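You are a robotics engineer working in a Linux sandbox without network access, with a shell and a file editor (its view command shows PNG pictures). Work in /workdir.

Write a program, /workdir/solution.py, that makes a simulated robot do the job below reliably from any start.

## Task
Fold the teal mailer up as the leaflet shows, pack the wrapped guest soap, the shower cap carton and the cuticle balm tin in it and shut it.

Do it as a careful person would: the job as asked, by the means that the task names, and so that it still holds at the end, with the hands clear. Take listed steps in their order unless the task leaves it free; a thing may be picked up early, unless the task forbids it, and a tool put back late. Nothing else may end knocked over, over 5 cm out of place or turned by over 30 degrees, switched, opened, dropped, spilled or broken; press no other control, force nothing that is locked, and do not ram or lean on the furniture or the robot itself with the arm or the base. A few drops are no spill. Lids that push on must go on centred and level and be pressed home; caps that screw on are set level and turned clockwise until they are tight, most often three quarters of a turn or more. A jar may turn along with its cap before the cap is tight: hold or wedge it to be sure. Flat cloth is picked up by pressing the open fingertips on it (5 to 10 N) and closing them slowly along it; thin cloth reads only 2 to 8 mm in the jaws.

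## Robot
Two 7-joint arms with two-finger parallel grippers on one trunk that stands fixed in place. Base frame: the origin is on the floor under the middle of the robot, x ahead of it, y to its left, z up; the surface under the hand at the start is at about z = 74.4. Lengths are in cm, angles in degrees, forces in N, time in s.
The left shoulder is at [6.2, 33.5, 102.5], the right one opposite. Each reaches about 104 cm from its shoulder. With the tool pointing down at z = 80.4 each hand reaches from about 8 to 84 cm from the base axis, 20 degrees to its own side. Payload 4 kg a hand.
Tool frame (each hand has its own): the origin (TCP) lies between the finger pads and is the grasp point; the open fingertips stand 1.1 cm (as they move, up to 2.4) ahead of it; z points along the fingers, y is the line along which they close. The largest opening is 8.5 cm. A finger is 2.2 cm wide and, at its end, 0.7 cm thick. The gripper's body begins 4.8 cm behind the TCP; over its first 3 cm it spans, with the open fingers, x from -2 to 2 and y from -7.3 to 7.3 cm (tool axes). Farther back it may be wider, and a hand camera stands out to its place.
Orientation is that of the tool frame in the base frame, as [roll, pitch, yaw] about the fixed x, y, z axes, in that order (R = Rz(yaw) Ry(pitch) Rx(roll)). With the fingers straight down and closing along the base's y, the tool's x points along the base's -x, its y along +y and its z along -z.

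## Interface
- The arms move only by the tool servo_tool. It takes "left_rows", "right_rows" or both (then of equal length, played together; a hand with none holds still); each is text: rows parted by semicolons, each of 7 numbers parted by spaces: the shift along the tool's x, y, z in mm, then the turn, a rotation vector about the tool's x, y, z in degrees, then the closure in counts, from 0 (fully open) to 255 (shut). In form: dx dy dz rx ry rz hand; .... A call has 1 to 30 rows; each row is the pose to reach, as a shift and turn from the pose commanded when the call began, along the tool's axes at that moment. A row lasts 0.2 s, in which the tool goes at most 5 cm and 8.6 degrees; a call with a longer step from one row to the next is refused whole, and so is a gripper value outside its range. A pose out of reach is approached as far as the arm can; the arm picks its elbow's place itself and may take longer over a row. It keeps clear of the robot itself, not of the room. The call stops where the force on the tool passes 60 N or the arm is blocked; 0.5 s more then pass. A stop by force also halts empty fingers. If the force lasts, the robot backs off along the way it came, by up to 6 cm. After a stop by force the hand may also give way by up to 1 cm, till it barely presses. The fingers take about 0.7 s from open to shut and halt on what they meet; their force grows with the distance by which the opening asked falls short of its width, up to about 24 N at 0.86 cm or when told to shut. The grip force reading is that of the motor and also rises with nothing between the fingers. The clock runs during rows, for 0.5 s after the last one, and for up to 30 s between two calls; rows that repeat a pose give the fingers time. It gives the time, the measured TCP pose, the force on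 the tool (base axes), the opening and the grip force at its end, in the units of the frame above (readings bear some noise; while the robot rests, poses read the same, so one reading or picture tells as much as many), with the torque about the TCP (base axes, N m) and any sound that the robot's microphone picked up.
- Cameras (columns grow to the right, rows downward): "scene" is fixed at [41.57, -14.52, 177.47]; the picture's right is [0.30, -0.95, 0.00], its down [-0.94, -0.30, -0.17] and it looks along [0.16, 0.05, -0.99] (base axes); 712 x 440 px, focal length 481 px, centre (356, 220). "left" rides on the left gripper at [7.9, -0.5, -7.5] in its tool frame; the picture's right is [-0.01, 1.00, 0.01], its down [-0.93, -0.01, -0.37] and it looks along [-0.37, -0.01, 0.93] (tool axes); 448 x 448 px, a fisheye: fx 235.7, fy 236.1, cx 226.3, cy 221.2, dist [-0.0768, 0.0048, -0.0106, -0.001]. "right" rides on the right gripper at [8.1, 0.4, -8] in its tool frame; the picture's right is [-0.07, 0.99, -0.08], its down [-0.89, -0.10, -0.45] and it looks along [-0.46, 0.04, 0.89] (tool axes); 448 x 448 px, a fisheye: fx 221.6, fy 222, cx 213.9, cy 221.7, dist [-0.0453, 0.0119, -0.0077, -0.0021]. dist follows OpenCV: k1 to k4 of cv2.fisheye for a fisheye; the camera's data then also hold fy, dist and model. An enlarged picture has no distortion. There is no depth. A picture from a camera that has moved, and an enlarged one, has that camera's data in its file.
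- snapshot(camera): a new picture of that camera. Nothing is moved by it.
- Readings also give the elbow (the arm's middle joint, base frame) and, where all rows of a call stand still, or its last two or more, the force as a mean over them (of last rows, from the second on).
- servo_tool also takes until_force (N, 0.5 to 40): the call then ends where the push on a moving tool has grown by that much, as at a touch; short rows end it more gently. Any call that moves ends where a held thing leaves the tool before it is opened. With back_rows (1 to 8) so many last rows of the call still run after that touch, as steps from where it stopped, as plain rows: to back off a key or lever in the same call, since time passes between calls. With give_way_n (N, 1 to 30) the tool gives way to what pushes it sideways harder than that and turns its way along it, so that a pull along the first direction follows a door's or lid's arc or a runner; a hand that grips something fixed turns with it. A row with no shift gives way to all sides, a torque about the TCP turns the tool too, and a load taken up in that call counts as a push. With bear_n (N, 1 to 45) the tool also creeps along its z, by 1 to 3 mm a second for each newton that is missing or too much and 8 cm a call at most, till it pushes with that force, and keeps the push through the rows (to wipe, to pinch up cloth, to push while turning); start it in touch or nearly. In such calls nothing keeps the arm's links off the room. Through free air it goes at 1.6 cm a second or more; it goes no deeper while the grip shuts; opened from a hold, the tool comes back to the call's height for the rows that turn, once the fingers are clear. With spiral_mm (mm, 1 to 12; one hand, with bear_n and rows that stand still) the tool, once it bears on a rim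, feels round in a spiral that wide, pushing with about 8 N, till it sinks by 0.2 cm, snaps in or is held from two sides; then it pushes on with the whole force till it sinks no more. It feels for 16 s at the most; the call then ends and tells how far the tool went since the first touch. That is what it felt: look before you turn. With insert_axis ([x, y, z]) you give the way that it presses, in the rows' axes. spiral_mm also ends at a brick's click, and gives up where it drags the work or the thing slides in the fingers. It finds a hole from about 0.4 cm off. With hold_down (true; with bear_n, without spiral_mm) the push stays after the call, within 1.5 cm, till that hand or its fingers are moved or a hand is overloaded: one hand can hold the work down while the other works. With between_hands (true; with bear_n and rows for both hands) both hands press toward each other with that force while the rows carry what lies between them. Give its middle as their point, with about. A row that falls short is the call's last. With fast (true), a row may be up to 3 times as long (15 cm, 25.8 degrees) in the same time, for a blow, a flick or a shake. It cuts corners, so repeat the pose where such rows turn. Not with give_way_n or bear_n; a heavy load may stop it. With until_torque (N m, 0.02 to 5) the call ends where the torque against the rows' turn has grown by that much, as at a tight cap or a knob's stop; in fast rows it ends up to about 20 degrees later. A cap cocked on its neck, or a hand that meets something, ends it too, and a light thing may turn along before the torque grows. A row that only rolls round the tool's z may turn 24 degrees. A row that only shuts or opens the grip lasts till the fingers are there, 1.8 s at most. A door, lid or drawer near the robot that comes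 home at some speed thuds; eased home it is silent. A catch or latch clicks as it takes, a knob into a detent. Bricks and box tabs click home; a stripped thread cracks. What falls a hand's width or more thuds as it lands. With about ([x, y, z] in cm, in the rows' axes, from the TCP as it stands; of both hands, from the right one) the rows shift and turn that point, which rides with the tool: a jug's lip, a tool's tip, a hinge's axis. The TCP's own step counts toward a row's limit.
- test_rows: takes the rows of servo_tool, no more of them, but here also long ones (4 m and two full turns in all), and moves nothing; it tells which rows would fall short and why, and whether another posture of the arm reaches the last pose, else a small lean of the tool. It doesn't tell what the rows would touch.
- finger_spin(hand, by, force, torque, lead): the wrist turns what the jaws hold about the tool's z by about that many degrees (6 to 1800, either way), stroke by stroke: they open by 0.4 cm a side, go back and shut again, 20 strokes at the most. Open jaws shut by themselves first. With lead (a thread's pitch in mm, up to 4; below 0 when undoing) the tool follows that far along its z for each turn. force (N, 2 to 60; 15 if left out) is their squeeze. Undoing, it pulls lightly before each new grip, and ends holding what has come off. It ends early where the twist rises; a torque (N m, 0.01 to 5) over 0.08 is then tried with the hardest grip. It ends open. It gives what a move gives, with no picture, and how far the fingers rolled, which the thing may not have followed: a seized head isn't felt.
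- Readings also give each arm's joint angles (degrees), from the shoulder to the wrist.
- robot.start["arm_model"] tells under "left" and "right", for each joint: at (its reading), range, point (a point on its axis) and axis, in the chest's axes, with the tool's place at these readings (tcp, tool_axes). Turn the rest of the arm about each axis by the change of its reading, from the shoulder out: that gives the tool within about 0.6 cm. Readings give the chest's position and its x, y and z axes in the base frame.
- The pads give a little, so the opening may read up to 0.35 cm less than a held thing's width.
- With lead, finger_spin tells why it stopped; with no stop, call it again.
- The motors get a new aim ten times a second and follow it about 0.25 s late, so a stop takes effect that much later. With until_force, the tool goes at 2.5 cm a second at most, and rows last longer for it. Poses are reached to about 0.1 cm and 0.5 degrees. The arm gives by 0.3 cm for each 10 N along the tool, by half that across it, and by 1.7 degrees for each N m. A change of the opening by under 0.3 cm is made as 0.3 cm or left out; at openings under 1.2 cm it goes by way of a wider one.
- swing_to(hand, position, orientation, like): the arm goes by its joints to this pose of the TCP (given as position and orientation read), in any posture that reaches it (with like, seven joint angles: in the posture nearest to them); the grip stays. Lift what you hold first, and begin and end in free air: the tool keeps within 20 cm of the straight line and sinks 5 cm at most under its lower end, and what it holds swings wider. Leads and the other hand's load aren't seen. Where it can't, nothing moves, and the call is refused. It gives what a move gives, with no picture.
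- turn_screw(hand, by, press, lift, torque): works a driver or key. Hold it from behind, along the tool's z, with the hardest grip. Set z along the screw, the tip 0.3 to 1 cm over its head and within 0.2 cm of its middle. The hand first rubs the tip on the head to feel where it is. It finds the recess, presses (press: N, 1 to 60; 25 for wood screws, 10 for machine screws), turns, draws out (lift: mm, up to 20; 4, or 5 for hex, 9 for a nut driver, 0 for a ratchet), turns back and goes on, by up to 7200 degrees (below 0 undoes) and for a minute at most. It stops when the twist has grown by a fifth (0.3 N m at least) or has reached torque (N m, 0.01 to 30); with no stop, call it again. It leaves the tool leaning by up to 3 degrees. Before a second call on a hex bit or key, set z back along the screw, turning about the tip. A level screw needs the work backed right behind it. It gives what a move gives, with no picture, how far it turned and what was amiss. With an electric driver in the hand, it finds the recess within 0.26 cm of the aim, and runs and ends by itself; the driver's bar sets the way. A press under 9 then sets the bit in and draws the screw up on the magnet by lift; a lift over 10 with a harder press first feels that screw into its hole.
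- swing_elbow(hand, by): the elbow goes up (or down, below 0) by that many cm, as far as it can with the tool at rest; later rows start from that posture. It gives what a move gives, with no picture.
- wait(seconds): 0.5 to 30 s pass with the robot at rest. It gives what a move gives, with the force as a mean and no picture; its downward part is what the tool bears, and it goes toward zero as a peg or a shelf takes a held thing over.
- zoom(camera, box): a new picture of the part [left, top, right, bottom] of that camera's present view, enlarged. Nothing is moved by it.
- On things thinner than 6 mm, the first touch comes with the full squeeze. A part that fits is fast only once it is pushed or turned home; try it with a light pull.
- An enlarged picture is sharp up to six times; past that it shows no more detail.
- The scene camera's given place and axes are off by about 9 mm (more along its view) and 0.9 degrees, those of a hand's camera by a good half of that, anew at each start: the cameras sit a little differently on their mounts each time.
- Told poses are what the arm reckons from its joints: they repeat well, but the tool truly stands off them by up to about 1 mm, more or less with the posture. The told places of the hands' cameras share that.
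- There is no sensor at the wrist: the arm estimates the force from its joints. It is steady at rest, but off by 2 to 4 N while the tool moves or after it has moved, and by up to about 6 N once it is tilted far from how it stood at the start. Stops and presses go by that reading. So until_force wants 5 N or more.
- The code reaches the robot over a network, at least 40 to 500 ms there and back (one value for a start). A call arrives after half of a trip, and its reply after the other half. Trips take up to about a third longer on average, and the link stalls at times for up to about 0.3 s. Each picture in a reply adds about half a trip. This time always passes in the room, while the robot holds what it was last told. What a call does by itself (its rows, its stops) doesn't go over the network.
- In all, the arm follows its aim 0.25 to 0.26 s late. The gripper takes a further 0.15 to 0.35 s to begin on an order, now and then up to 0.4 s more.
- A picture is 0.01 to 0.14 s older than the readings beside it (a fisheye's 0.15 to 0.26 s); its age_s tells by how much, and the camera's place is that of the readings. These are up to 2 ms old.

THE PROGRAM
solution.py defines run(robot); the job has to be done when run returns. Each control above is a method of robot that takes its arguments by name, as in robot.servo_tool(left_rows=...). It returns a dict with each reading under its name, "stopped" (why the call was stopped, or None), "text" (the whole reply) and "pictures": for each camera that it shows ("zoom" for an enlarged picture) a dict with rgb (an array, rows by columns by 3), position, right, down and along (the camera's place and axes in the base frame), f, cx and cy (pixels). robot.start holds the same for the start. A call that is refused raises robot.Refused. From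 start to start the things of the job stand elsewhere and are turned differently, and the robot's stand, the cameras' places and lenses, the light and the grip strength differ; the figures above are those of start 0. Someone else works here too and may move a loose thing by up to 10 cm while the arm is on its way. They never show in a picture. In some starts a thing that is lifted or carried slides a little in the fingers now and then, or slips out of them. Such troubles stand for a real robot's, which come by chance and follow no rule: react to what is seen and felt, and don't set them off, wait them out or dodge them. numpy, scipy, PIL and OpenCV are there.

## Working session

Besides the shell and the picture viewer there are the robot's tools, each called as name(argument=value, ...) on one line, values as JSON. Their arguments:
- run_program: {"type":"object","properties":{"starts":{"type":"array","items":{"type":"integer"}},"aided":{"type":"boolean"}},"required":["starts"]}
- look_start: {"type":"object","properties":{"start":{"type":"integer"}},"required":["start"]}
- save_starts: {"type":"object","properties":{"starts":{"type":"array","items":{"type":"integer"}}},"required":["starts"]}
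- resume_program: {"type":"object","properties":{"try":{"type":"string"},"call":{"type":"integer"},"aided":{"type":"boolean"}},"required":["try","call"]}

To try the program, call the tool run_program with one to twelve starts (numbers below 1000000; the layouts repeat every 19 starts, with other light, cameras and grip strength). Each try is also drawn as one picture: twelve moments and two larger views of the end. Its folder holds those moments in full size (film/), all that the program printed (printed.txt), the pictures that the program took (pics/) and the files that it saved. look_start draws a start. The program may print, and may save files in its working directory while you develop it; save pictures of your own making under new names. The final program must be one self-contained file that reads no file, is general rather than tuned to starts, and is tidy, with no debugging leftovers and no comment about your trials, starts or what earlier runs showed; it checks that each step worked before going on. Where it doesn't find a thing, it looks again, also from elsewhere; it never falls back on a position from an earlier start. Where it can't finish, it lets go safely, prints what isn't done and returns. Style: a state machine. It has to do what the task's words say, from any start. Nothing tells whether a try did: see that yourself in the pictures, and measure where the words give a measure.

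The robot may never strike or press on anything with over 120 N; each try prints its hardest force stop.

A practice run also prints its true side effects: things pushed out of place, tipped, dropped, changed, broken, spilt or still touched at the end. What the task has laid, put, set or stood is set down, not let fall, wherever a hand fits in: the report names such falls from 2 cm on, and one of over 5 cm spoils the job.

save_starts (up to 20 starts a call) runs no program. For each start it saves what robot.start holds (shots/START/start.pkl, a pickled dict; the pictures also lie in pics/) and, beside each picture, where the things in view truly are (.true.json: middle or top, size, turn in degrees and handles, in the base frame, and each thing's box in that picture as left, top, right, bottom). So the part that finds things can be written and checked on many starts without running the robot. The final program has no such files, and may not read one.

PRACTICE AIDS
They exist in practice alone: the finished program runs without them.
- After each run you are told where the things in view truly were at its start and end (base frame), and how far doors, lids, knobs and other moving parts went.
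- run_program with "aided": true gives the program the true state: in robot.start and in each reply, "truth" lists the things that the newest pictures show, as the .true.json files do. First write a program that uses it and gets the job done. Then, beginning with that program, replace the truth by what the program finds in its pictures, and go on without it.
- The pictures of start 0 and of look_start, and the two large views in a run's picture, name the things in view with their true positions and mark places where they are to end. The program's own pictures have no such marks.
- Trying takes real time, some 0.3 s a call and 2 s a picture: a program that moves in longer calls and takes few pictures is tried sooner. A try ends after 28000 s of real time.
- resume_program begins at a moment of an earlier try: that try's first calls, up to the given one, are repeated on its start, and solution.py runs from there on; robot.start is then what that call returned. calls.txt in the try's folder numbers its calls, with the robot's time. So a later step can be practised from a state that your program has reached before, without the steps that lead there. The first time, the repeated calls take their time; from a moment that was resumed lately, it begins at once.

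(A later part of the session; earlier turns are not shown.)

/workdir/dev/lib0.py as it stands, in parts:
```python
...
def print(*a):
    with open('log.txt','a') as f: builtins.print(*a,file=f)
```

```bash
cd /workdir; dev/MS
```

```text
## 0.txt 1 aside 1 slides
== square_up  WARN {'l:swing': 'dev12 sink10 [ 49  19  73 105 -37  71  -3]'}
SETBACK the cuticle balm tin does not show in the box 
SETBACK the cuticle balm tin is not to be found from close by 
SETBACK the cuticle balm tin is not to be found from close by 
SETBACK the fingers missed a wing 
SETBACK the fingers missed a wing 
SETBACK the fingers missed a wing 
SETBACK the fingers missed a wing 
Not done: shutting the mailer.
## 1.txt 2 aside 1 slides
seen T [52.4 -5.7 73.8] 0.9878542510121457 {'left': 3.013203137029433e-11, 'right': 0.0}  >>  WARN {'r:j7': 175.0, 'r:SHORT': 41.5, 'r:j6': 117.0, 'r:j4': 145.0, 'r:j3': 
over  WARN {'l:j4': 143.3}
back up  WARN {'l:j4': 142.1}
== square_up  WARN {'l:swing': 'dev12 sink11 [ 50  21  76 105 -38  72  -1]'}
shut llw=88 low=90 lwt=80 l=95 rbe=89 rfe=90 riw=100 rlw=88 row=90 rwt=80 tf=83 wra[ 2.3 -0.3 1.1] -5 sho[-11.5 1. 0.9] -0 cut[-1.8 -0.5 1.1] -75  
## 2.txt 3 aside 3 slides
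gripped  WARN {'r:leaflet?': 0.3}
shut llw=88 low=90 lwt=80 l=95 rbe=89 rfe=90 riw=100 rlw=88 row=90 rwt=80 tf=83 wra[ 4. -0.5 1.1] -5 sho[-6.6 -0.5 1.1] -3 cut[-1.1 -0.5 1. ] -58  
## 3.txt 2 aside 1 slides
seen T [48.8 -3.  74.9] 0.9145299145299145 {'left': 3.0132031131144936e-11, 'right': 0.0}  >>  WARN {'r:j7': 175.0, 'r:j6': 117.0, 'r:SHORT': 41.7, 'r:j4': 145.0, 'r:j3':
over  WARN {'r:j4': 145.0, 'r:SHORT': 1.3, 'r:spin': 107.7}
up  WARN {'r:SHORT': 0.5, 'r:j4': 145.0}
fit  WARN {'r:j6': 117.0, 'r:swing': 'dev42 sink0 [ -33   69 -120   92 -115 -117  123]'}
== square_up  WARN {'r:swing': 'dev11 sink10 [ 46  17  68 105 -35  69  -5]'}
shut llw=88 low=90 lwt=80 l=95 rbe=89 rfe=90 riw=100 rlw=88 row=90 rwt=80 tf=83 wra[ 3.9 -0.5 1.1] -6 sho[-6.7 -0.5 1.1] -4 cut[-1. -0.6 1. ] -59  
## 4.txt 2 aside 1 slides
back up  WARN {'r:j4': 142.1}
shut llw=88 low=90 lwt=80 l=95 rbe=89 rfe=90 riw=100 rlw=88 row=90 rwt=80 tf=83 wra[ 4.2 -0.4 1. ] 6 sho[-6.4 -0.4 1.1] -12 cut[-0.9 -0.3 1.1] -18  
## 5.txt 2 aside 1 slides
== square_up  WARN {'l:swing': 'dev11 sink10 [ 45  17  67 105 -34  69  -5]'}
shut llw=88 low=90 lwt=80 l=95 rbe=89 rfe=90 riw=100 rlw=88 row=90 rwt=80 tf=83 wra[ 3.8 -0.5 1.1] -6 sho[-6.3 -0.4 1.1] -2 cut[-1.2 -0.2 1.1] -31  
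## 6.txt 3 aside 1 slides
shut llw=88 low=90 lwt=80 l=95 rbe=89 rfe=90 riw=100 rlw=88 row=90 rwt=80 tf=83 wra[ 3.9 -0.1 1. ] 3 sho[-6.3 -0.1 1.1] -12 cut[-0.9 -0.3 1. ] -90  
## 7.txt 2 aside 1 slides
== square_up  WARN {'l:swing': 'dev12 sink11 [ 49  19  74 105 -37  71  -2]'}
  item wrapped [ 75.6 -42.6] 135 score 0.38 err [ 0.  -0.2] 0  >>  WARN {'r:leaflet?': 0.6}
gripped  WARN {'r:leaflet?': 4.8}
set down  WARN {'r:leaflet?': 4.4}
shut llw=88 low=90 lwt=80 l=95 rbe=89 rfe=90 riw=100 rlw=88 row=90 rwt=80 tf=83 wra[ 4.2 -0.3 1. ] -6 sho[-6.5 -0.2 1.1] -9 cut[-1.2 -0.3 1. ] -88  
## 8.txt 6 aside 1 slides
over  WARN {'l:j4': 145.0, 'l:SHORT': 1.1, 'l:spin': 109.7, 'l:beam': 0.1}
up  WARN {'l:j4': 145.0}
free  WARN {'l:beam': 0.7}
fit  WARN {'l:j6': 117.0, 'l:swing': 'dev42 sink0 [ -33   69 -120   92 -115 -117  133]'}
back up  WARN {'l:j4': 142.0}
== square_up  WARN {'l:swing': 'dev12 sink11 [ 49  20  74 105 -37  72  -2]'}
shut llw=88 low=90 lwt=80 l=95 rbe=89 rfe=90 riw=100 rlw=88 row=90 rwt=80 tf=83 wra[ 3.9 -0.1 1.1] -6 sho[-6.3 0. 1.1] -10 cut[-1.2 -0.2 1. ] -68  
## 9.txt 2 aside 1 slides
SETBACK the fingers missed a wing 
SETBACK the fingers missed a wing 
SETBACK the fingers missed a wing 
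SETBACK the fingers missed a wing 
Not done: shutting the mailer.
## 10.txt 2 aside 1 slides
shut llw=88 low=90 lwt=80 l=95 rbe=89 rfe=90 riw=100 rlw=88 row=90 rwt=80 tf=83 wra[ 4. -0.3 1.1] -5 sho[-6.4 -0.3 1.1] -11 cut[-1. -0.3 1.1] 19  
## 11.txt 2 aside 2 slides
seen T [54.1 19.3 73.7] 0.9785794813979707 {'left': 3.013203047088906e-11, 'right': 0.0}  >>  WARN {'l:j7': 175.0, 'l:SHORT': 41.3, 'l:j6': 117.0, 'l:j4': 145.0, 'l:j3': 
back up  WARN {'r:j4': 142.1}
shut llw=88 low=90 lwt=80 l=95 rbe=89 rfe=90 riw=100 rlw=88 row=90 rwt=80 tf=83 wra[ 3.9 -0. 1.1] -1 sho[-6.4 -0.3 1.1] -7 cut[-1.2 -0.3 1.1] 52  
## 12.txt 2 aside 1 slides
back up  WARN {'l:j4': 142.0}
== square_up  WARN {'l:swing': 'dev12 sink10 [ 49  19  73 105 -37  71  -3]'}
shut llw=88 low=90 lwt=80 l=95 rbe=89 rfe=90 riw=100 rlw=88 row=90 rwt=80 tf=83 wra[ 3.9 -0.3 1. ] -6 sho[-6.4 -0.1 1.1] -2 cut[-1.2 -0.3 1.1] -15  
## 13.txt 3 aside 2 slides
over  WARN {'r:j4': 145.0}
up  WARN {'r:j4': 143.6}
back up  WARN {'r:j4': 142.1}
== square_up  WARN {'r:swing': 'dev12 sink10 [ 48  19  72 105 -37  71  -3]'}
shut llw=88 low=90 lwt=80 l=95 rbe=89 rfe=90 riw=100 rlw=88 row=90 rwt=80 tf=83 wra[ 3.6 -0. 1.1] -4 sho[-6.5 -0.2 1.1] -9 cut[-1.4 -0.2 1.1] -84  
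## 14.txt 3 aside 2 slides
gripped  WARN {'r:leaflet?': 4.7}
== make_room  WARN {'r:leaflet?': 4.4}
over  WARN {'l:j4': 145.0, 'l:SHORT': 2.5, 'l:spin': 103.8, 'l:beam': 0.0}
up  WARN {'l:SHORT': 1.1, 'l:low': 0.4, 'l:j2': 123.6, 'l:j4': 145.0, 'l:beam': 1.4}
fit  WARN {'l:j6': 117.0, 'l:swing': 'dev42 sink0 [ -33   69 -120   92 -115 -117  126]'}
back over  WARN {'l:j4': 142.0}
back up  WARN {'l:j4': 142.2}
shut llw=88 low=90 lwt=80 l=95 rbe=89 rfe=90 riw=100 rlw=88 row=90 rwt=80 tf=83 wra[ 3.9 -0.5 1.1] -6 sho[-6.4 -0.2 1.1] -11 cut[-1. -0.1 1. ] -56  
## 15.txt 2 aside 2 slides
== square_up  WARN {'l:swing': 'dev11 sink10 [ 47  18  70 105 -36  70  -3]'}
shut llw=88 low=90 lwt=80 l=95 rbe=89 rfe=90 riw=100 rlw=88 row=90 rwt=80 tf=83 wra[ 3.6 -0.5 1.1] -5 sho[-6.5 -0.4 1.1] -4 cut[-1.2 -0.3 1. ] 70  
## 16.txt 1 aside 1 slides
gripped  WARN {'l:leaflet?': 0.3}
== square_up  WARN {'l:swing': 'dev11 sink10 [ 47  18  70 105 -35  70  -4]'}
shut llw=88 low=90 lwt=80 l=95 rbe=89 rfe=90 riw=100 rlw=88 row=90 rwt=80 tf=83 wra[ 2.3 -0.2 1.1] -1 sho[-11.5 0.9 0.9] -0 cut[-1.9 -0.4 1.1] -8  
## 17.txt 3 aside 1 slides
== square_up  WARN {'l:swing': 'dev11 sink10 [ 47  17  69 105 -35  70  -4]'}
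shut llw=88 low=90 lwt=80 l=95 rbe=89 rfe=90 riw=100 rlw=88 row=90 rwt=80 tf=83 wra[ 4.3 -0.1 1.1] -4 sho[-6. -0.1 1.1] -8 cut[-0.8 -0.2 1. ] 83  
## 18.txt 2 aside 1 slides
seen T [ 60.6 -19.2  74.4] 0.9876288659793815 {'left': 3.013203129531254e-11, 'right': 0.0}  >>  WARN {'r:j7': 175.0, 'r:SHORT': 41.8, 'r:j6': 117.0, 'r:j4': 145.0, 'r:j3
== square_up  WARN {'r:swing': 'dev12 sink10 [ 48  19  72 105 -36  71  -3]'}
shut llw=88 low=90 lwt=80 l=95 rbe=89 rfe=90 riw=100 rlw=88 row=90 rwt=80 tf=83 wra[ 4.1 -0.4 1.1] 3 sho[-6.4 -0.3 1.1] -11 cut[-1.1 -0.3 1.1] -85  
```

```bash
cd /workdir; for s in 17 10 1; do echo "#### $s"; sed -n '/== roll_first_side/,$p' runs/037_start$s/log.txt | sed -E 's/ (lbe|lfe)=[0-9]+//g' | cut -c1-230 | head -17; done; grep -E "^(T|seen|ears|back up|free|back over)" runs/037_start1{,0}/log.txt | dev/F | cut -c18-230
```

```text
#### 17
== roll_first_side #190
under #192 t=318 |l[-5.5 -6.8 4.8] F[ 2 -3 2] w0.20 |r[17.4 -0.6 6.1] F[-2 1 -1] w0.00 |M[-0.8 -0.3 3.5] -1 20 fw=70 low=20 rbe=89 rfe=87 row=2 rwt=1
raised #193 t=321 |l[-4.1 -6.7 3.2] F[ 0 -2 0] w0.20 |r[10.3 -0.7 9.2] F[-2 0 -2] w0.00 |M[-0.2 -0.2 0.3] 0 0 fw=69 low=7 rbe=89 rfe=88 riw=5 row=85 rwt=6
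upright #197 t=335 |l[8.2 1.8 6.9] F[ 0 -3 -1] w8.50 |r[-4.4 -5.7 3.2] F[-1 -1 -1] w0.20 |M[ 0.1 -0.1 0.2] -1 0 fw=90 llw=12 low=6 l=3 rbe=89 rfe=88 row=39 rwt=1
held #199 t=337 |l[8.1 1.9 6.2] F[ 0 -2 8] w8.50 |r[-4.4 -5.7 3.2] F[ 1 0 -1] w0.20 |M[ 0.1 -0.2 0.2] -1 0 bw=92 fw=91 llw=6 low=6 rbe=89 rfe=88 row=39 rwt=1
raised #201 t=345 |l[-8.1 1.9 6.1] F[1 0 5] w8.50 |r[10.3 -0.6 9.2] F[-1 -1 -2] w0.00 |M[-0.1 -0.2 0.3] -1 1 llw=8 low=4 rbe=89 rfe=90 riw=4 rlw=-1 row=87 rwt=4
rolled #202 t=352 |l[-8.1 1.9 6.1] F[ 2 -1 6] w8.50 |r[ 9. -0.6 3.3] F[-1 -1 -1] w1.82 |M[-0.1 -0.4 0.2] -2 0 llw=6 low=4 rbe=90 rfe=90 riw=69 rlw=-1 row=89 rwt=95
squeezed #203 t=354 |l[-8.1 1.9 6.1] F[ 2 -2 6] w8.50 |r[ 9.6 -0.1 1.3] F[ 3 -2 6] w0.63 |M[ 0.2 -0.4 0.2] -1 0 bw=88 llw=2 low=3 rbe=90 rfe=90 riw=108 row=90 rwt=72
side #204 t=360 |l[-8.1 1.9 6.1] F[ 3 -1 5] w8.50 |r[22.1 -3.2 6. ] F[-2 0 -1] w3.04 |M[ 0.4 -0.7 0.4] -3 1 bw=86 fw=92 llw=3 low=2 l=1 row=51 rwt=51
fit #209 t=369 r=548 [50.7 -0.4 74.7] -92.7 match 0.60 |M[-0.2 -0.4 0.3] -0.3 bw=84 fw=92 llw=3 low=1 l=1 rbe=89
== roll_second_side #209
under #213 t=381 |l[17.2 -0.6 6.3] F[-1 -3 0] w0.00 |r[-5.7 -5.9 4.9] F[4 0 0] w0.20 |M[-0.2 -0.1 3.7] 1 21 bw=60 fw=84 low=5 rbe=88 riw=58 row=43 rwt=48
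raised #214 t=384 |l[10.2 -0.6 9.4] F[ 0 -3 -1] w0.00 |r[-4.2 -6. 3.4] F[ 1 -1 2] w0.20 |M[ 0.5 -0.1 0.5] -0 1 fw=85 liw=5 llw=2 low=90 lwt=5 rbe=88 riw=58 row=43 rwt=48
rolled #216 t=391 |l[ 8.2 -0.5 5.2] F[-3 -7 27] w3.33 |r[-4.3 -5.7 3.3] F[-1 1 0] w0.20 |M[0.3 0. 0.2] -0 0 bw=61 fw=90 liw=107 low=90 lwt=9 rbe=88 riw=58 row=43 rwt=48
  ! stopped in row 5 (left hand): the force on the tool passed its limit at 71 N (the readings are from after the stop); the commanded pose is now the measured one
SETBACK an arm was stopped: stopped in row 5 (left hand): the force on the tool passed its limit at 71 N (the readings are from after the stop); the commanded pose is now the measured one #218 t=393 |l[-8.2 -0.3 5.1] F[-1 0 1] w3.
  ! stopped in row 7 (left hand): the held thing left the tool; the commanded pose is now the measured one
#### 10
== roll_first_side #202
under #204 t=375 |l[-5.6 -6.8 4.8] F[-1 1 -2] w0.20 |r[17.2 -0.4 6.3] F[-1 -2 -1] w0.00 |M[-0.3 -0.2 3.7] 0 20 bw=41 fw=70 liw=1 low=17 lwt=2 rbe=89 rfe=88 riw=2 row=4 rwt=2
raised #205 t=378 |l[-4.3 -6.8 3.1] F[0 1 0] w0.20 |r[10.1 -0.4 9.4] F[ 0 -1 -2] w0.00 |M[ 0.4 -0.2 0.2] 0 0 fw=69 liw=1 low=4 lwt=1 rbe=91 rfe=90 riw=5 row=90 rwt=6
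upright #209 t=392 |l[8.2 1.8 7.4] F[2 2 8] w8.50 |r[-4.1 -5.5 3.3] F[ 0 -1 0] w0.20 |M[-0.4 0. 0.3] 0 1 bw=37 fw=89 liw=1 low=2 lwt=1 rbe=89 rfe=88 riw=1 row=41 rwt=1
held #210 t=393 |l[8.3 2.1 7.2] F[ 2 3 20] w8.50 |r[-4.1 -5.5 3.4] F[ 1 -2 1] w0.20 |M[-0.4 0. 0.3] 0 1 bw=34 fw=89 liw=1 llw=10 low=2 lwt=1 rfe=88 riw=1 row=41 rwt=1
raised #212 t=401 |l[-8.4 2.2 7.1] F[-4 4 19] w8.50 |r[10.1 -0.4 9.3] F[ 0 0 -2] w0.00 |M[0.6 0.4 1.4] 2 10 bw=43 liw=1 llw=10 low=3 lwt=1 rbe=96 rfe=96 riw=1 row=95 rwt=2
rolled #213 t=408 |l[-8.4 2.2 7.1] F[-4 3 19] w8.50 |r[ 8.8 -0.4 3.4] F[-1 1 1] w1.84 |M[0.5 0.1 0.2] 1 0 bw=32 fw=33 liw=1 low=3 lwt=1 rbe=146 rfe=146 riw=1 row=137 rwt=1
squeezed #214 t=411 |l[-8.4 2.2 7.1] F[-4 4 18] w8.50 |r[9.2 0.1 1.3] F[-1 1 -2] w0.00 |M[0.5 0.1 0.2] 1 0 bw=32 fw=27 liw=1 low=3 lwt=1 rbe=171 rfe=170 riw=1 row=164 rwt=1
side #215 t=416 |l[-8.4 2.2 7.1] F[-4 4 19] w8.50 |r[22. -2.9 6. ] F[-3 -2 -2] w2.99 |M[0.5 0. 0.3] 1 1 bw=33 fw=27 liw=1 llw=10 low=3 lwt=1 l=-2 rfe=164 riw=1 rwt=1
SETBACK the inner wall has not gone home #216 t=416 |l[-8.4 2.2 7.1] F[-4 4 19] w8.50[-43 98 -79 92 26 38 86] |r[22. -2.9 6. ] F[-3 -2 -2] w2.99[-61 71 -60 128 -5 -4 25] |M[0.5 0. 0.3] 1 1 bw=33 fw=27 liw=1 llw=10 low=3 lwt=1 l=-2
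== roll_first_side #219
under #221 t=431 |l[-5.6 -6.8 4.7] F[ 0 1 -2] w0.00 |r[17.2 -0.5 6.4] F[-1 -1 -1] w0.00 |M[2.7 0.4 0.2] 16 0 fw=21 liw=1 llw=10 low=3 lwt=1 rbe=99 rfe=98 riw=1 row=91 rwt=1
raised #222 t=434 |l[-4.2 -6.8 3.1] F[-1 1 -1] w0.00 |r[10.2 -0.5 9.4] F[-1 -2 -2] w0.00 |M[1.7 1.8 0.2] 23 0 bw=55 fw=21 liw=1 low=3 lwt=1 rbe=99 rfe=98 riw=1 row=94 rwt=1
SETBACK the fingers missed the front wall #225 t=443 |l[-4.2 -5.7 3.3] F[-1 0 -2] w0.00[-10 52 -43 106 15 23 59] |r[ 4.1 -5.6 3.3] F[ 0 -1 0] w0.00[-12 53 -47 106 22 24 53] |M[1.7 1.8 0.2] 23 0 bw=55 fw=21 liw=1 low=3 lwt=1 rbe=99
== roll_first_side #228
under #230 t=455 |l[-5.6 -6.8 4.7] F[-1 2 -2] w0.00 |r[17.3 -0.4 6.3] F[-1 -1 -2] w0.00 |M[1.6 1.6 0.2] 21 0 fw=21 liw=1 llw=10 low=3 lwt=1 rbe=99 rfe=98 riw=1 row=94 rwt=1
raised #231 t=458 |l[-4.2 -6.8 3.1] F[-2 1 -1] w0.00 |r[10.3 -0.4 9.3] F[ 0 -1 -2] w0.00 |M[1.8 2.6 0.2] 27 0 bw=55 fw=21 liw=1 low=3 lwt=1 rbe=99 rfe=98 riw=1 row=93 rwt=1
#### 1
== roll_first_side #305
under #307 t=470 |l[-5.7 -6.5 4.7] F[ 1 -1 -1] w0.20 |r[17.3 -0.5 6.3] F[-1 1 -3] w0.00 |M[-0.9 0.2 3.4] -0 19 fw=70 low=20 rbe=88 rfe=88 row=2 rwt=1
raised #308 t=472 |l[-4.3 -6.5 3.1] F[ 0 -1 -1] w0.20 |r[10.3 -0.4 9.3] F[ 1 0 -1] w0.00 |M[-0.3 0.2 0.2] -0 0 fw=69 low=7 rbe=88 rfe=88 riw=5 row=85 rwt=6
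upright #312 t=486 |l[8.4 2. 6.7] F[ 2 -3 -1] w8.50 |r[-4.3 -5.5 3.3] F[-4 0 0] w0.20 |M[-0. 0.3 0.2] -1 0 fw=90 llw=8 low=7 rbe=88 rfe=88 row=39 rwt=1
held #313 t=488 |l[8.4 2.1 6.3] F[ 1 -2 9] w8.50 |r[-4.3 -5.5 3.3] F[-3 1 0] w0.20 |M[0.1 0.2 0.2] -0 0 bw=88 fw=90 llw=4 low=7 rbe=88 rfe=88 row=39 rwt=1
raised #315 t=495 |l[-8.4 2.1 6.2] F[ 0 -2 6] w8.50 |r[10.2 -0.5 9.4] F[1 1 1] w0.00 |M[0. 0.1 0.2] -1 0 llw=3 low=6 rbe=89 rfe=90 riw=3 row=88 rwt=4
rolled #316 t=502 |l[-8.3 2.1 6.2] F[ 0 -2 7] w8.50 |r[ 8.8 -0.5 3.4] F[ 2 2 -1] w1.85 |M[0. 0.1 0.2] -1 0 llw=3 low=6 rbe=90 rfe=90 riw=58 row=90 rwt=101
squeezed #317 t=505 |l[-8.3 2.1 6.2] F[-2 -1 5] w8.50 |r[9.6 0.1 1.4] F[2 0 6] w0.63 |M[0.2 0.1 0.2] -1 0 fw=91 llw=1 low=4 rbe=90 rfe=90 riw=109 row=90 rwt=72
side #318 t=510 |l[-8.3 2.1 6.2] F[0 0 3] w8.50 |r[22.2 -3. 6. ] F[ 1 0 -1] w3.00 |M[ 0.3 -0.1 0.2] -1 0 bw=86 fw=92 llw=2 low=3 l=1 row=51 rwt=53
fit #323 t=517 r=659 [51.4 -0.3 73.6] -90.6 match 0.78 |M[-0. -0.2 0.2] -1.4 bw=85 fw=92 llw=2 low=2 l=1 rbe=88
== roll_second_side #323
under #327 t=529 |l[17.4 -0.4 6.2] F[-1 -2 -1] w0.00 |r[-5.6 -5.8 5. ] F[2 2 4] w0.20 |M[-0.6 0.2 3.5] -0 20 fw=85 low=4 rbe=88 rfe=88 riw=58 row=48 rwt=53
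raised #328 t=532 |l[10.4 -0.4 9.4] F[-1 -2 -2] w0.00 |r[-4.2 -5.8 3.4] F[1 3 4] w0.20 |M[0. 0.2 0.2] -0 0 fw=85 liw=5 low=86 lwt=6 rbe=88 rfe=88 riw=58 row=48 rwt=53
rolled #330 t=539 |l[ 8.2 -0.2 5.4] F[-7 -7 31] w3.04 |r[-4.2 -5.5 3.4] F[1 2 2] w0.20 |M[0. 0.3 0.2] -0 0 fw=90 liw=107 low=90 lwt=10 rbe=88 rfe=88 riw=58 row=48 rwt=53
  ! stopped in row 5 (left hand): the force on the tool passed its limit at 68 N (the readings are from after the stop); the commanded pose is now the measured one
SETBACK an arm was stopped: stopped in row 5 (left hand): the force on the tool passed its limit at 68 N (the readings are from after the stop); the commanded pose is now the measured one #332 t=541 |l[-8.1 -0. 5.4] F[-1 -4 5] w3.
  ! stopped in row 7 (left hand): the held thing left the tool; the commanded pose is now the measured one
og.txt:seen T [52.4 -5.8 73.7] 0.9405128205128205 {'left': 0.0, 'right': 0.0}
og.txt:T 73.60 [32.7  0.  73.6] -14 {'scene': array([ 0.1,  0. , -3.5,  0.7, -0.1,  0.6]), 'left': array([-0. , -0.2, -0.4, -0.2, -0.1,  0.1]), 'right': array([-0. ,  0.4, -0.3, -0.2, -0.5, -0.3])}
og.txt:free #251 t=350 |l[ 6. -12. 9.] F[ 1 -2 2] w0.00 |r[1. 3. 8.7] F[-1 2 -1] w7.00 |M[-0.2 -0.2 0.2] 0 0 fw=67
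og.txt:back over #266 t=382 |l[-3.9 14.2 10.6] F[ 5 -1 2] w0.20 |r[ 6.4 20.4 0.3] F[-3 0 14] w0.00 |M[0.1 9.8 3.8] -1 139 fw=-49 llw=1
og.txt:back up #269 t=390 |l[-4.2 -6.7 3.2] F[ 0 -4 1] w0.20 |r[27.8 10.1 11.9] F[0 0 0] w0.00 |M[-0.1 0.1 0.2] 0 0 bw=54 fw=70
og.txt:ears #285 t=427 |l[14.4 -3.7 10.2] F[ 1 -2 -1] w0.00 |r[-4.2 -5.5 3.3] F[0 1 0] w0.20 |M[0.1 0.2 0.2] 0 0 bw=44 fw=89
og.txt:ears #300 t=458 |l[-4.2 -5.4 3.3] F[-3 -2 -1] w0.20 |r[14.6 -3.7 10.2] F[0 2 0] w0.00 |M[-0.1 0.2 0.2] 0 0 bw=42 fw=89
log.txt:seen T [ 53.3 -23.9  73.2] 0.8583690987124464 {'left': 0.0, 'right': 0.0}
log.txt:T 74.00 [44.9  0.  74. ] -10 {'scene': array([-0.4,  0.2, -2.7, -0.2, -0.4,  0.5]), 'left': array([-0.5,  0.4, -0.3,  0.1, -0. , -0.5]), 'right': array([-0.1,  0.1, -1.3,  0.5,  0.5, -0.4])}
log.txt:free #149 t=253 |l[ 6. -12.1 9. ] F[ 0 0 -1] w0.00 |r[1. 2.9 8.6] F[ 1 -1 -1] w6.92 |M[ 0.3 -0. 0.2] -0 0 fw=67
log.txt:back over #163 t=285 |l[-4. 14.3 10.7] F[3 1 3] w0.20 |r[ 6.4 20.8 0.4] F[-1 -1 11] w0.00 |M[ 0.3 10. 3.9] -1 139 fw=-49 llw=1
log.txt:back up #166 t=294 |l[-4.2 -6.7 3.2] F[0 1 2] w0.20 |r[27.9 10.1 12.1] F[-2 -2 0] w0.00 |M[0.2 0.1 0.2] 0 0 bw=54 fw=70
log.txt:ears #182 t=331 |l[14.5 -3.7 10.3] F[ 1 1 -1] w0.00 |r[-4.3 -5.8 3.4] F[ 1 -1 1] w0.20 |M[-0.2 -0.2 0.2] 0 1 bw=43 fw=89
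log.txt:ears #197 t=364 |l[-4.2 -5.7 3.3] F[-3 1 -1] w0.20 |r[14.5 -3.5 10.2] F[-1 0 -1] w0.00 |M[ 0.5 -0.1 0.3] 0 1 fw=89
```

View /workdir/runs/037_start10/film.png

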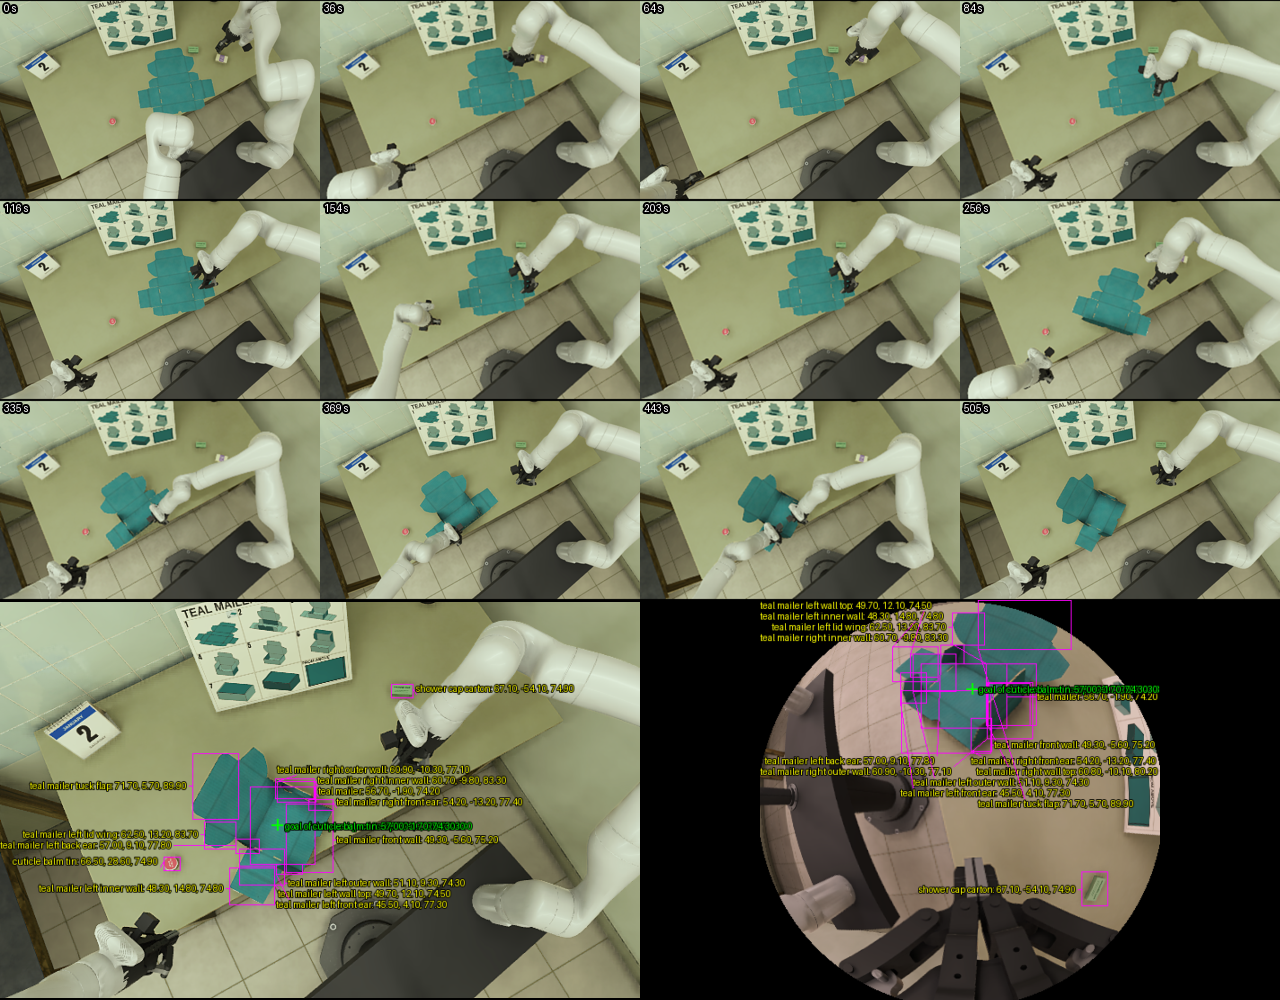

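```bash
cd /workdir; grep -E "^(rolled|squeezed|side|held|upright)" runs/0[23][0-6]*/log.txt runs/02[7-9]*/log.txt | sed -E 's/ (lbe|lfe|rbe|rfe|llw|rlw|l)=-?[0-9]+//g; s/_start17.*log.txt//' | cut -c6-220 | tail -32; sed -n '1,/== slide_to/p' runs/037_start10/log.txt | cut -c1-150 | tail -n +6
```

```text
023:held #44 t=105 |l[ 0.1 10.8 1.5] F[ 3 -1 -1] w0.0 |r[ 0.7 -0.9 1.5] F[ 4 2 39] w8.4 |M[ 1. -6.8 2.7] -32 155 bw=146 fw=-128 tf=19
026:rolled #57 t=125 |l[-5.1 -5.5 3.5] F[ 1 -2 2] w0.4 |r[ 8.2 -0.1 5.8] F[1 0 3] w4.1 |M[-0.1 0.4 0.2] 0 1 bw=54 fw=84 low=6 lwt=1 riw=40 row=102 rwt=24
026:rolled #59 t=128 |l[-5.1 -5.6 3.3] F[ 0 -3 -2] w0.5 |r[ 7.4 -0.2 6.4] F[-6 -5 28] w3.2 |M[-0.1 0.4 0.1] 0 0 bw=57 fw=82 low=6 lwt=1 riw=59 row=108 rwt=15
026:rolled #61 t=130 |l[-4.9 -5.5 3.3] F[ 4 -2 -5] w0.5 |r[ 6.8 -0.1 6.1] F[-20 -4 43] w1.9 |M[0.2 0.5 0.1] 0 0 bw=59 fw=82 low=6 lwt=1 riw=66 row=109 rwt=12
026:squeezed #62 t=131 |l[-4.8 -5.5 3.3] F[ 6 -2 -5] w0.5 |r[ 7.1 -0. 6.1] F[-20 -4 45] w1.7 |M[0.2 0.6 0.1] 0 0 bw=60 fw=81 low=6 lwt=1 riw=73 row=109 rwt=8
026:side #64 t=134 |l[-4.9 -5.3 3.6] F[ 2 -1 3] w0.4 |r[ 9.3 -3. 10.7] F[ 0 -3 -1] w3.0 |M[0.2 0.4 0.3] -1 1 fw=84 low=5 lwt=1 riw=37 row=101 rwt=9
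031:rolled #10 t=190 |l[ 8.9 -0.5 2.8] F[-1 -1 2] w1.8 |r[-4.3 -5.6 3.2] F[ 4 -1 1] w0.2 |M[0.1 0. 0.1] 0 0 fw=90 liw=67 low=90 lwt=94 riw=101 row=90 rwt=78
031:squeezed #11 t=193 |l[9.5 0. 0.8] F[0 0 3] w0.6 |r[-4.2 -5.7 3.2] F[ 4 -1 1] w0.2 |M[0.1 0. 0.1] 0 0 fw=90 liw=107 low=90 lwt=73 riw=101 row=90 rwt=79
031:side #15 t=204 |l[27. -3. 17.] F[-1 -1 -2] w3.0[-17 24 -23 101 -1 56 26] |r[-4.3 -5.6 3.2] F[3 0 1] w0.2[ -8 47 -40 111 7 20 64] |M[0.1 0. 0.1] 0 0 bw=83 fw=90 liw=102 lwt=78 riw=101 row=90 rwt=79
027:upright #24 t=138 |l[8.3 1.8 6.9] F[-1 -3 -1] w8.5 |r[-5. -5.6 3.2] F[-1 0 -1] w0.2 |M[0.1 0. 0.2] 0 0 fw=90 low=7 row=40 rwt=1
027:held #27 t=139 |l[8.3 1.9 6.1] F[ 0 -2 9] w8.5 |r[-5. -5.6 3.2] F[ 0 0 -1] w0.2 |M[0.1 0. 0.2] 0 0 bw=92 fw=91 low=7 row=39 rwt=1
027:rolled #30 t=149 |l[-8.3 2. 6. ] F[ 1 -1 7] w8.5 |r[ 9.2 -0.5 7.4] F[-1 1 0] w4.0 |M[-0.2 -0.1 0.1] -1 0 low=5 riw=13 row=90 rwt=24
027:rolled #32 t=152 |l[-8.3 2. 6. ] F[ 0 -1 7] w8.5 |r[ 8.3 -0.5 5.3] F[-2 1 0] w4.9 |M[-0.2 -0.1 0.1] -1 0 low=5 riw=13 row=90 rwt=72
027:rolled #33 t=155 |l[-8.3 1.9 6. ] F[ 0 -2 7] w8.5 |r[ 8.3 -0.5 4.4] F[ 0 -2 1] w3.2 |M[-0.2 -0.1 0.1] -1 0 low=5 riw=33 row=89 rwt=98
027:rolled #34 t=157 |l[-8.3 1.9 6. ] F[ 0 -2 7] w8.5 |r[ 8.9 -0.5 3.3] F[-4 -1 6] w1.5 |M[-0.1 -0.2 0.1] -1 0 low=5 riw=64 row=89 rwt=100
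027:squeezed #35 t=159 |l[-8.3 1.9 6.1] F[ 0 -2 7] w8.5 |r[ 8.9 -0.5 3.3] F[-6 -2 8] w1.4 |M[-0.1 -0.2 0.1] -1 0 low=5 riw=68 row=89 rwt=97
027:side #37 t=162 |l[-8.3 1.9 6.1] F[ 1 -2 7] w8.5 |r[ 9.4 -4. 10.1] F[ 0 -1 -2] w3.0 |M[-0. -0.4 0.1] -2 0 bw=88 low=4 riw=37 row=50 rwt=56
029:upright #54 t=135 |l[8.3 1.9 6.8] F[ 1 -3 -1] w8.5 |r[-4.3 -5.5 3.3] F[0 0 2] w0.2 |M[-0. 0.1 0.1] 0 0 fw=90 low=6 row=41 rwt=1
029:held #57 t=137 |l[8.3 2. 6.2] F[ 0 -2 8] w8.5 |r[-4.2 -5.5 3.3] F[1 1 0] w0.2 |M[0.1 0.1 0.1] 0 0 bw=92 fw=90 low=6 row=40 rwt=1
029:rolled #60 t=151 |l[-8.3 2. 6.2] F[ 0 -2 6] w8.5 |r[ 8.8 -0.5 3.4] F[-1 -1 0] w1.9 |M[-0.1 -0.1 0.1] -2 0 low=6 riw=57 row=89 rwt=100
029:squeezed #61 t=154 |l[-8.3 2. 6.1] F[ 0 -2 6] w8.5 |r[9.5 0.1 1.4] F[ 1 -1 5] w0.6 |M[ 0.1 -0.2 0.1] -1 0 low=6 riw=107 row=90 rwt=73
029:side #63 t=157 |l[-8.3 2. 6.1] F[ 0 -2 6] w8.5 |r[ 9.4 -3.6 8.4] F[ 0 -1 -1] w3.0 |M[ 0.1 -0.2 0.1] -1 0 low=6 riw=105 row=90 rwt=74
== make_room #23
fit #29 t=57 r=55 [ 53.3 -24. 74. ] -118.3 match 0.85 |M[ 0.1 -0.2 0.2] 0.3
  item wrapped none
  item shower  [ 67.4 -48.6] 49 score 0.13 err [-0.1 -0.1] -1
  item cuticle [62.2 14.2] -39 score 0.46 err [0.2 0.5] -23
  item wrapped none
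  item shower  [ 67.4 -48.6] 49 score 0.10 err [-0.1 -0.1] -1
  item cuticle [62.2 14.2] -39 score 0.10 err [0.2 0.5] -23
  item wrapped [ 53.  -58.2] 37 score 0.19 err [ 0.  -0.3] 1
  item shower  [ 67.4 -48.6] 49 score 0.19 err [-0.1 -0.1] -1
  item cuticle [62.2 14.2] -39 score 0.19 err [0.2 0.5] -23
aside shower cap carton [ 67. -54.  74.]
  item shower  [ 67.8 -48.6] 50 score 0.16 err [ 0.3 -0.1] -0
  item shower  [ 67.6 -48.6] 49 score 0.16 err [ 0.1 -0.1] -1
  ! heard: crack
gripped #54 t=101 |l[-43.7 -30.7 25.4] F[0 1 0] w8.48 |r[14.7 24.3 0.5] F[-1 1 0] w3.16 |M[ 0.1 -0.2 0.2] 0 0
== make_room #59
fit #65 t=116 r=103 [ 53.3 -24.1 74. ] -118.3 match 0.87 |M[ 0. -0.2 0.2] 0.3
  item wrapped none
  item shower  [ 67.4 -53.8] 49 score 0.15 err [0.3 0.3] -1
  item cuticle [61.8 14.2] -35 score 0.47 err [-0.2  0.5] -19
  item wrapped none
  item shower  [ 67.4 -53.8] 49 score 0.10 err [0.3 0.3] -1
  item cuticle [61.8 14.2] -35 score 0.10 err [-0.2  0.5] -19
  item wrapped [ 53.  -58.2] 38 score 0.19 err [ 0.  -0.3] 2
  item shower  [ 67.4 -53.8] 49 score 0.19 err [0.3 0.3] -1
  item cuticle [61.8 14.2] -35 score 0.19 err [-0.2  0.5] -19
aside cuticle balm tin [66. 29. 74.]
  item cuticle [61.8 14. ] -30 score 0.50 err [-0.2  0.3] -14
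  item cuticle [61.6 14.2] 44 score 0.49 err [-0.4  0.5] 60
gripped #90 t=158 |l[-37.7 -10.9 0.5] F[-1 -1 0] w3.76 |r[ 7.3 -3.2 25.4] F[-1 -1 -1] w8.50 |M[ 0. -0.2 0.2] 0 0
== make_room #95
fit #101 t=172 r=145 [ 53.3 -24.1 74. ] -118.2 match 0.89 |M[ 0. -0.2 0.2] 0.2
  item wrapped none
  item shower  [ 67.4 -53.8] 49 score 0.15 err [0.3 0.3] -1
  item cuticle [66.2 29. ] -38 score 0.43 err [-0.3  0.4] -21
  item wrapped none
  item shower  [ 67.4 -53.8] 49 score 0.10 err [0.3 0.3] -1
  item cuticle [66.2 29. ] -38 score 0.10 err [-0.3  0.4] -21
  item wrapped [ 53.  -58.2] 36 score 0.19 err [ 0.  -0.3] 0
  item shower  [ 67.4 -53.8] 49 score 0.19 err [0.3 0.3] -1
  item cuticle [66.2 29. ] -38 score 0.19 err [-0.3  0.4] -21
== slide_to_edge #117
```

```bash
cd /workdir; sed -n '1,/== slide_to/p' runs/037_start1/log.txt | cut -c1-120 | tail -n +6 | head -32; ls runs/037_start1/pics | head -40 | tr '\n' ' '; python - <<'EOF'
import json,glob
for n in ('shower cap carton','wrapped guest soap','cuticle balm tin','teal mailer'):
    print(n,sorted({tuple(t['size']) for f in glob.glob('/workdir/shots/*/pics/*.true.json') for t in json.load(open(f))['things'] if t['name']==n}))
EOF
```

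```text
fit #24 t=51 r=49 [52.4 -5.9 73.6] 156.3 match 0.92 |M[ 0.1 -0.1 0.2] -0.3
== make_room #24
fit #30 t=58 r=56 [52.4 -5.9 73.6] 156.2 match 0.95 |M[ 0.1 -0.2 0.2] -0.2
  item wrapped none
  item shower  [67.  17.8] 81 score 0.15 err [-0.2  0.2] 0
  item cuticle none
  item wrapped [ 32.2 -37.8] 60 score 0.30 err [-0.1 -0.4] -1
  item shower  [67.  17.8] 81 score 0.30 err [-0.2  0.2] 0
  item cuticle none
  item wrapped [ 32.2 -37.8] 60 score 0.10 err [-0.1 -0.4] -1
  item shower  [67.  17.8] 81 score 0.10 err [-0.2  0.2] 0
  item cuticle [ 52.2 -43.8] 32 score 0.44 err [ 0.  -0.6] 87
aside wrapped guest soap [ 36.  -41.   73.6]
  item wrapped [ 32.4 -37.8] 60 score 0.38 err [ 0.1 -0.4] -1
  item wrapped [ 32.4 -38. ] 60 score 0.41 err [ 0.1 -0.6] -1
gripped #55 t=97 |l[ 19. -29.8 25.8] F[ 3 -2 1] w8.50 |r[ 5.3 37.4 0.5] F[-2 -1 0] w4.09 |M[ 0.1 -0.2 0.2] -0 0
== make_room #60
fit #66 t=109 r=99 [52.4 -5.9 73.6] 156.4 match 0.96 |M[ 0.1 -0.2 0.2] -0.4
  item wrapped [ 36.2 -41. ] 59 score 0.30 err [-0.1 -0.3] -1
  item shower  [67.  17.8] 81 score 0.15 err [-0.2  0.2] 0
  item cuticle none
  item wrapped [ 36.2 -41. ] 59 score 0.10 err [-0.1 -0.3] -1
  item shower  [67.  17.8] 81 score 0.10 err [-0.2  0.2] 0
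  item cuticle none
  item wrapped [ 36.2 -41. ] 59 score 0.10 err [-0.1 -0.3] -1
  item shower  [67.  17.8] 81 score 0.10 err [-0.2  0.2] 0
  item cuticle [ 52.2 -43.8] 31 score 0.45 err [ 0.  -0.6] 86
aside wrapped guest soap [ 34.  -47.   73.6]
  item wrapped [ 36.4 -41. ] 60 score 0.37 err [ 0.1 -0.3] -0
  item wrapped [ 36.4 -41.2] 60 score 0.41 err [ 0.1 -0.5] -0
gripped #91 t=148 |l[ 18.9 -29.8 25.8] F[2 0 0] w8.50 |r[ 0.7 38.8 0.6] F[-1 2 0] w4.03 |M[ 0.1 -0.2 0.2] -0 0
== make_room #96
000_left.json 000_left.png 000_right.json 000_right.png 000_scene.json 000_scene.png 007_scene.json 007_scene.png 008_left.json 008_left.png 009_right.json 009_right.png 012_left.json 012_left.png 013_right.json 013_right.png 017_left.json 017_left.png 018_right.json 018_right.png 035_scene.json 035_scene.png 036_left.json 036_left.png 037_right.json 037_right.png 041_scene.json 041_scene.png 042_left.json 042_left.png 043_right.json 043_right.png 051_scene.json 051_scene.png 052_left.json 052_left.png 053_right.json 053_right.png 061_right.json 061_right.png shower cap carton [(6.0, 3.6, 1.7)]
wrapped guest soap [(6.1, 3.9, 1.7), (6.2, 3.9, 1.7), (6.2, 4.0, 1.7), (6.3, 4.0, 1.7), (6.3, 4.0, 1.8), (6.6, 4.2, 1.6), (6.6, 4.2, 1.7), (6.7, 4.3, 1.7), (6.8, 4.3, 1.8), (6.9, 4.4, 1.6), (6.9, 4.4, 1.7), (7.0, 4.5, 1.6), (7.0, 4.5, 1.8), (7.1, 4.5, 1.6), (7.1, 4.5, 1.7)]
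cuticle balm tin [(3.7, 3.7, 1.6), (3.7, 3.7, 1.8), (3.8, 3.8, 1.6), (3.8, 3.8, 1.7), (3.9, 3.9, 1.6), (4.0, 4.0, 1.8), (4.1, 4.1, 1.6), (4.1, 4.1, 1.7), (4.1, 4.1, 1.8), (4.2, 4.2, 1.6)]
teal mailer [(19.1, 11.2, 0.2)]
```

```bash
cd /workdir; grep -h "heard" runs/*/log.txt runs/*/calls.txt | cut -c1-100 | sort | uniq -c; for r in runs/03[0-5]*; do echo $r; grep -E "wt=" $r/log.txt | sed -E 's/#[0-9]+ //; s/\|l.*\|M[^]]*\]//; s/ (lbe|lfe|rbe|rfe|llw|rlw|l|fw|bw|tf)=-?[0-9]+//g' | cut -c1-100 | tr '\n' ';' | cut -c1-1500; echo; done; python - <<'EOF'
import json
for t in json.load(open('/workdir/shots/17/pics/000_scene.true.json'))['things']:
    if 'right' in t['name'] and 'wall' in t['name'] or 'inside' in t['name']: print(t)
EOF
```

```text
      1   ! heard: crack
runs/030_start17
s t=157  -1 0 low=6 riw=105 row=90 rwt=74;m t=159  -1 0 low=6 riw=105 row=90 rwt=74;m t=161  -1 0 low=6 riw=105 row=90 rwt=74;m t=162  -1 0 low=6 riw=105 row=90 rwt=74;

runs/031_start17
s t=168  -1 0 low=6 rwt=74;under t=180  0 21 low=4 riw=103 row=90 rwt=76;raised t=182  0 1 liw=5 low=88 lwt=5 riw=102 row=90 rwt=77;rolled t=190  0 0 liw=67 low=90 lwt=94 riw=101 row=90 rwt=78;squeezed t=193  0 0 liw=107 low=90 lwt=73 riw=101 row=90 rwt=79;side t=204  0 0 liw=102 lwt=78 riw=101 row=90 rwt=79;ready t=210  1 0 liw=102 low=90 lwt=78 riw=100 row=90 rwt=79;wings taken t=214  0 0 liw=102 low=90 lwt=78 riw=100 rwt=79;

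runs/032_start17

runs/033_start17
ready t=216  0 0 liw=102 low=90 lwt=78 riw=100 row=90 rwt=79;wings taken t=221  0 0 liw=102 lwt=78 riw=100 row=90 rwt=79;wings in t=228  1 1 liw=102 low=90 lwt=78 riw=100 row=90 rwt=79;released t=231  1 1 liw=102 low=90 lwt=78 row=90 rwt=79;tuck taken t=252  1 1 liw=102 low=90 lwt=78 rwt=79;released t=254  0 0 liw=102 low=90 lwt=78 riw=100 rwt=79;rim t=272  0 0 liw=101 low=90 lwt=78 rwt=79;tuck bent t=278  1 1 liw=100 low=90 lwt=79 riw=99 row=90 rwt=80;tuck free t=282  0 0 liw=100 low=90 lwt=79 riw=99 row=90 rwt=80;tuck under t=298  1 0 liw=99 low=90 lwt=80 rwt=80;tuck in t=301  1 0 liw=99 low=90 lwt=80 rwt=80;let go t=304  3 0 liw=99 low=90 lwt=80 riw=99 rwt=80;pressed t=307  7 0 liw=98 low=90 lwt=81 riw=98 rwt=81;shut t=309  7 0 liw=98 low=90 lwt=81 riw=98 rwt=81;end t=321  7 0 liw=98 low=90 lwt=81 riw=98 row=90 rwt=81;

runs/034_start17
tuck under t=302  0 0 liw=99 low=90 lwt=80 rwt=81;tuck in t=304  0 0 liw=99 low=90 lwt=80 rwt=81;half t=306  0 0 liw=99 low=90 lwt=81 rwt=81;down t=309  0 0 liw=99 low=90 lwt=81 rwt=81;pressed t=309  0 0 liw=99 low=90 lwt=81 rwt=81;shut t=312  0 0 lwt=81 riw=98 row=90 rwt=81;end t=323  0 0 low=90 lwt=81 riw=98 row=90 rwt=81;

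runs/035_start17
edge t=327  0 0 liw=99 low=90 lwt=81 row=90 rwt=82;pushed t=334  0 0 liw=99 low=90 lwt=81 row=90 rwt=82;end t=340  0 0 liw=99 low=90 lwt=81 riw=98 row=90 rwt=82;dragged t=349  0 0 liw=99 low=90 lwt=81 riw=98 row=90 rwt=82;end t=353  0 0 liw=99 low=90 lwt=81 riw=98 row=90 rwt=82;

{'name': 'teal mailer inside', 'top': [52.3, 2.8, 75.0], 'size': [15.2, 8.6], 'yaw': -97.0}
{'name': 'teal mailer right inner wall', 'centre': [49.7, -15.8, 74.9], 'handles': [[49.5, -17.8, 74.9]], 'moves': 'turns', 'axis': [-0.99, 0.12, 0.0], 'pivot': [50.0, -12.9, 74.9], 'now': 0.0, 'shut_open': [90.0, 0.0], 'box': [375, 298, 423, 334]}
{'name': 'teal mailer right wall top', 'centre': [50.1, -12.7, 74.9], 'moves': 'turns', 'axis': [-0.99, 0.12, 0.0], 'pivot': [50.1, -12.4, 74.9], 'now': 0.0, 'shut_open': [90.0, 0.0], 'box': [375, 296, 419, 308]}
{'name': 'teal mailer right outer wall', 'centre': [50.4, -9.6, 74.9], 'moves': 'turns', 'axis': [-0.99, 0.12, 0.0], 'pivot': [50.8, -6.7, 74.9], 'now': -0.0, 'shut_open': [90.0, 0.0], 'box': [367, 269, 421, 307]}
```

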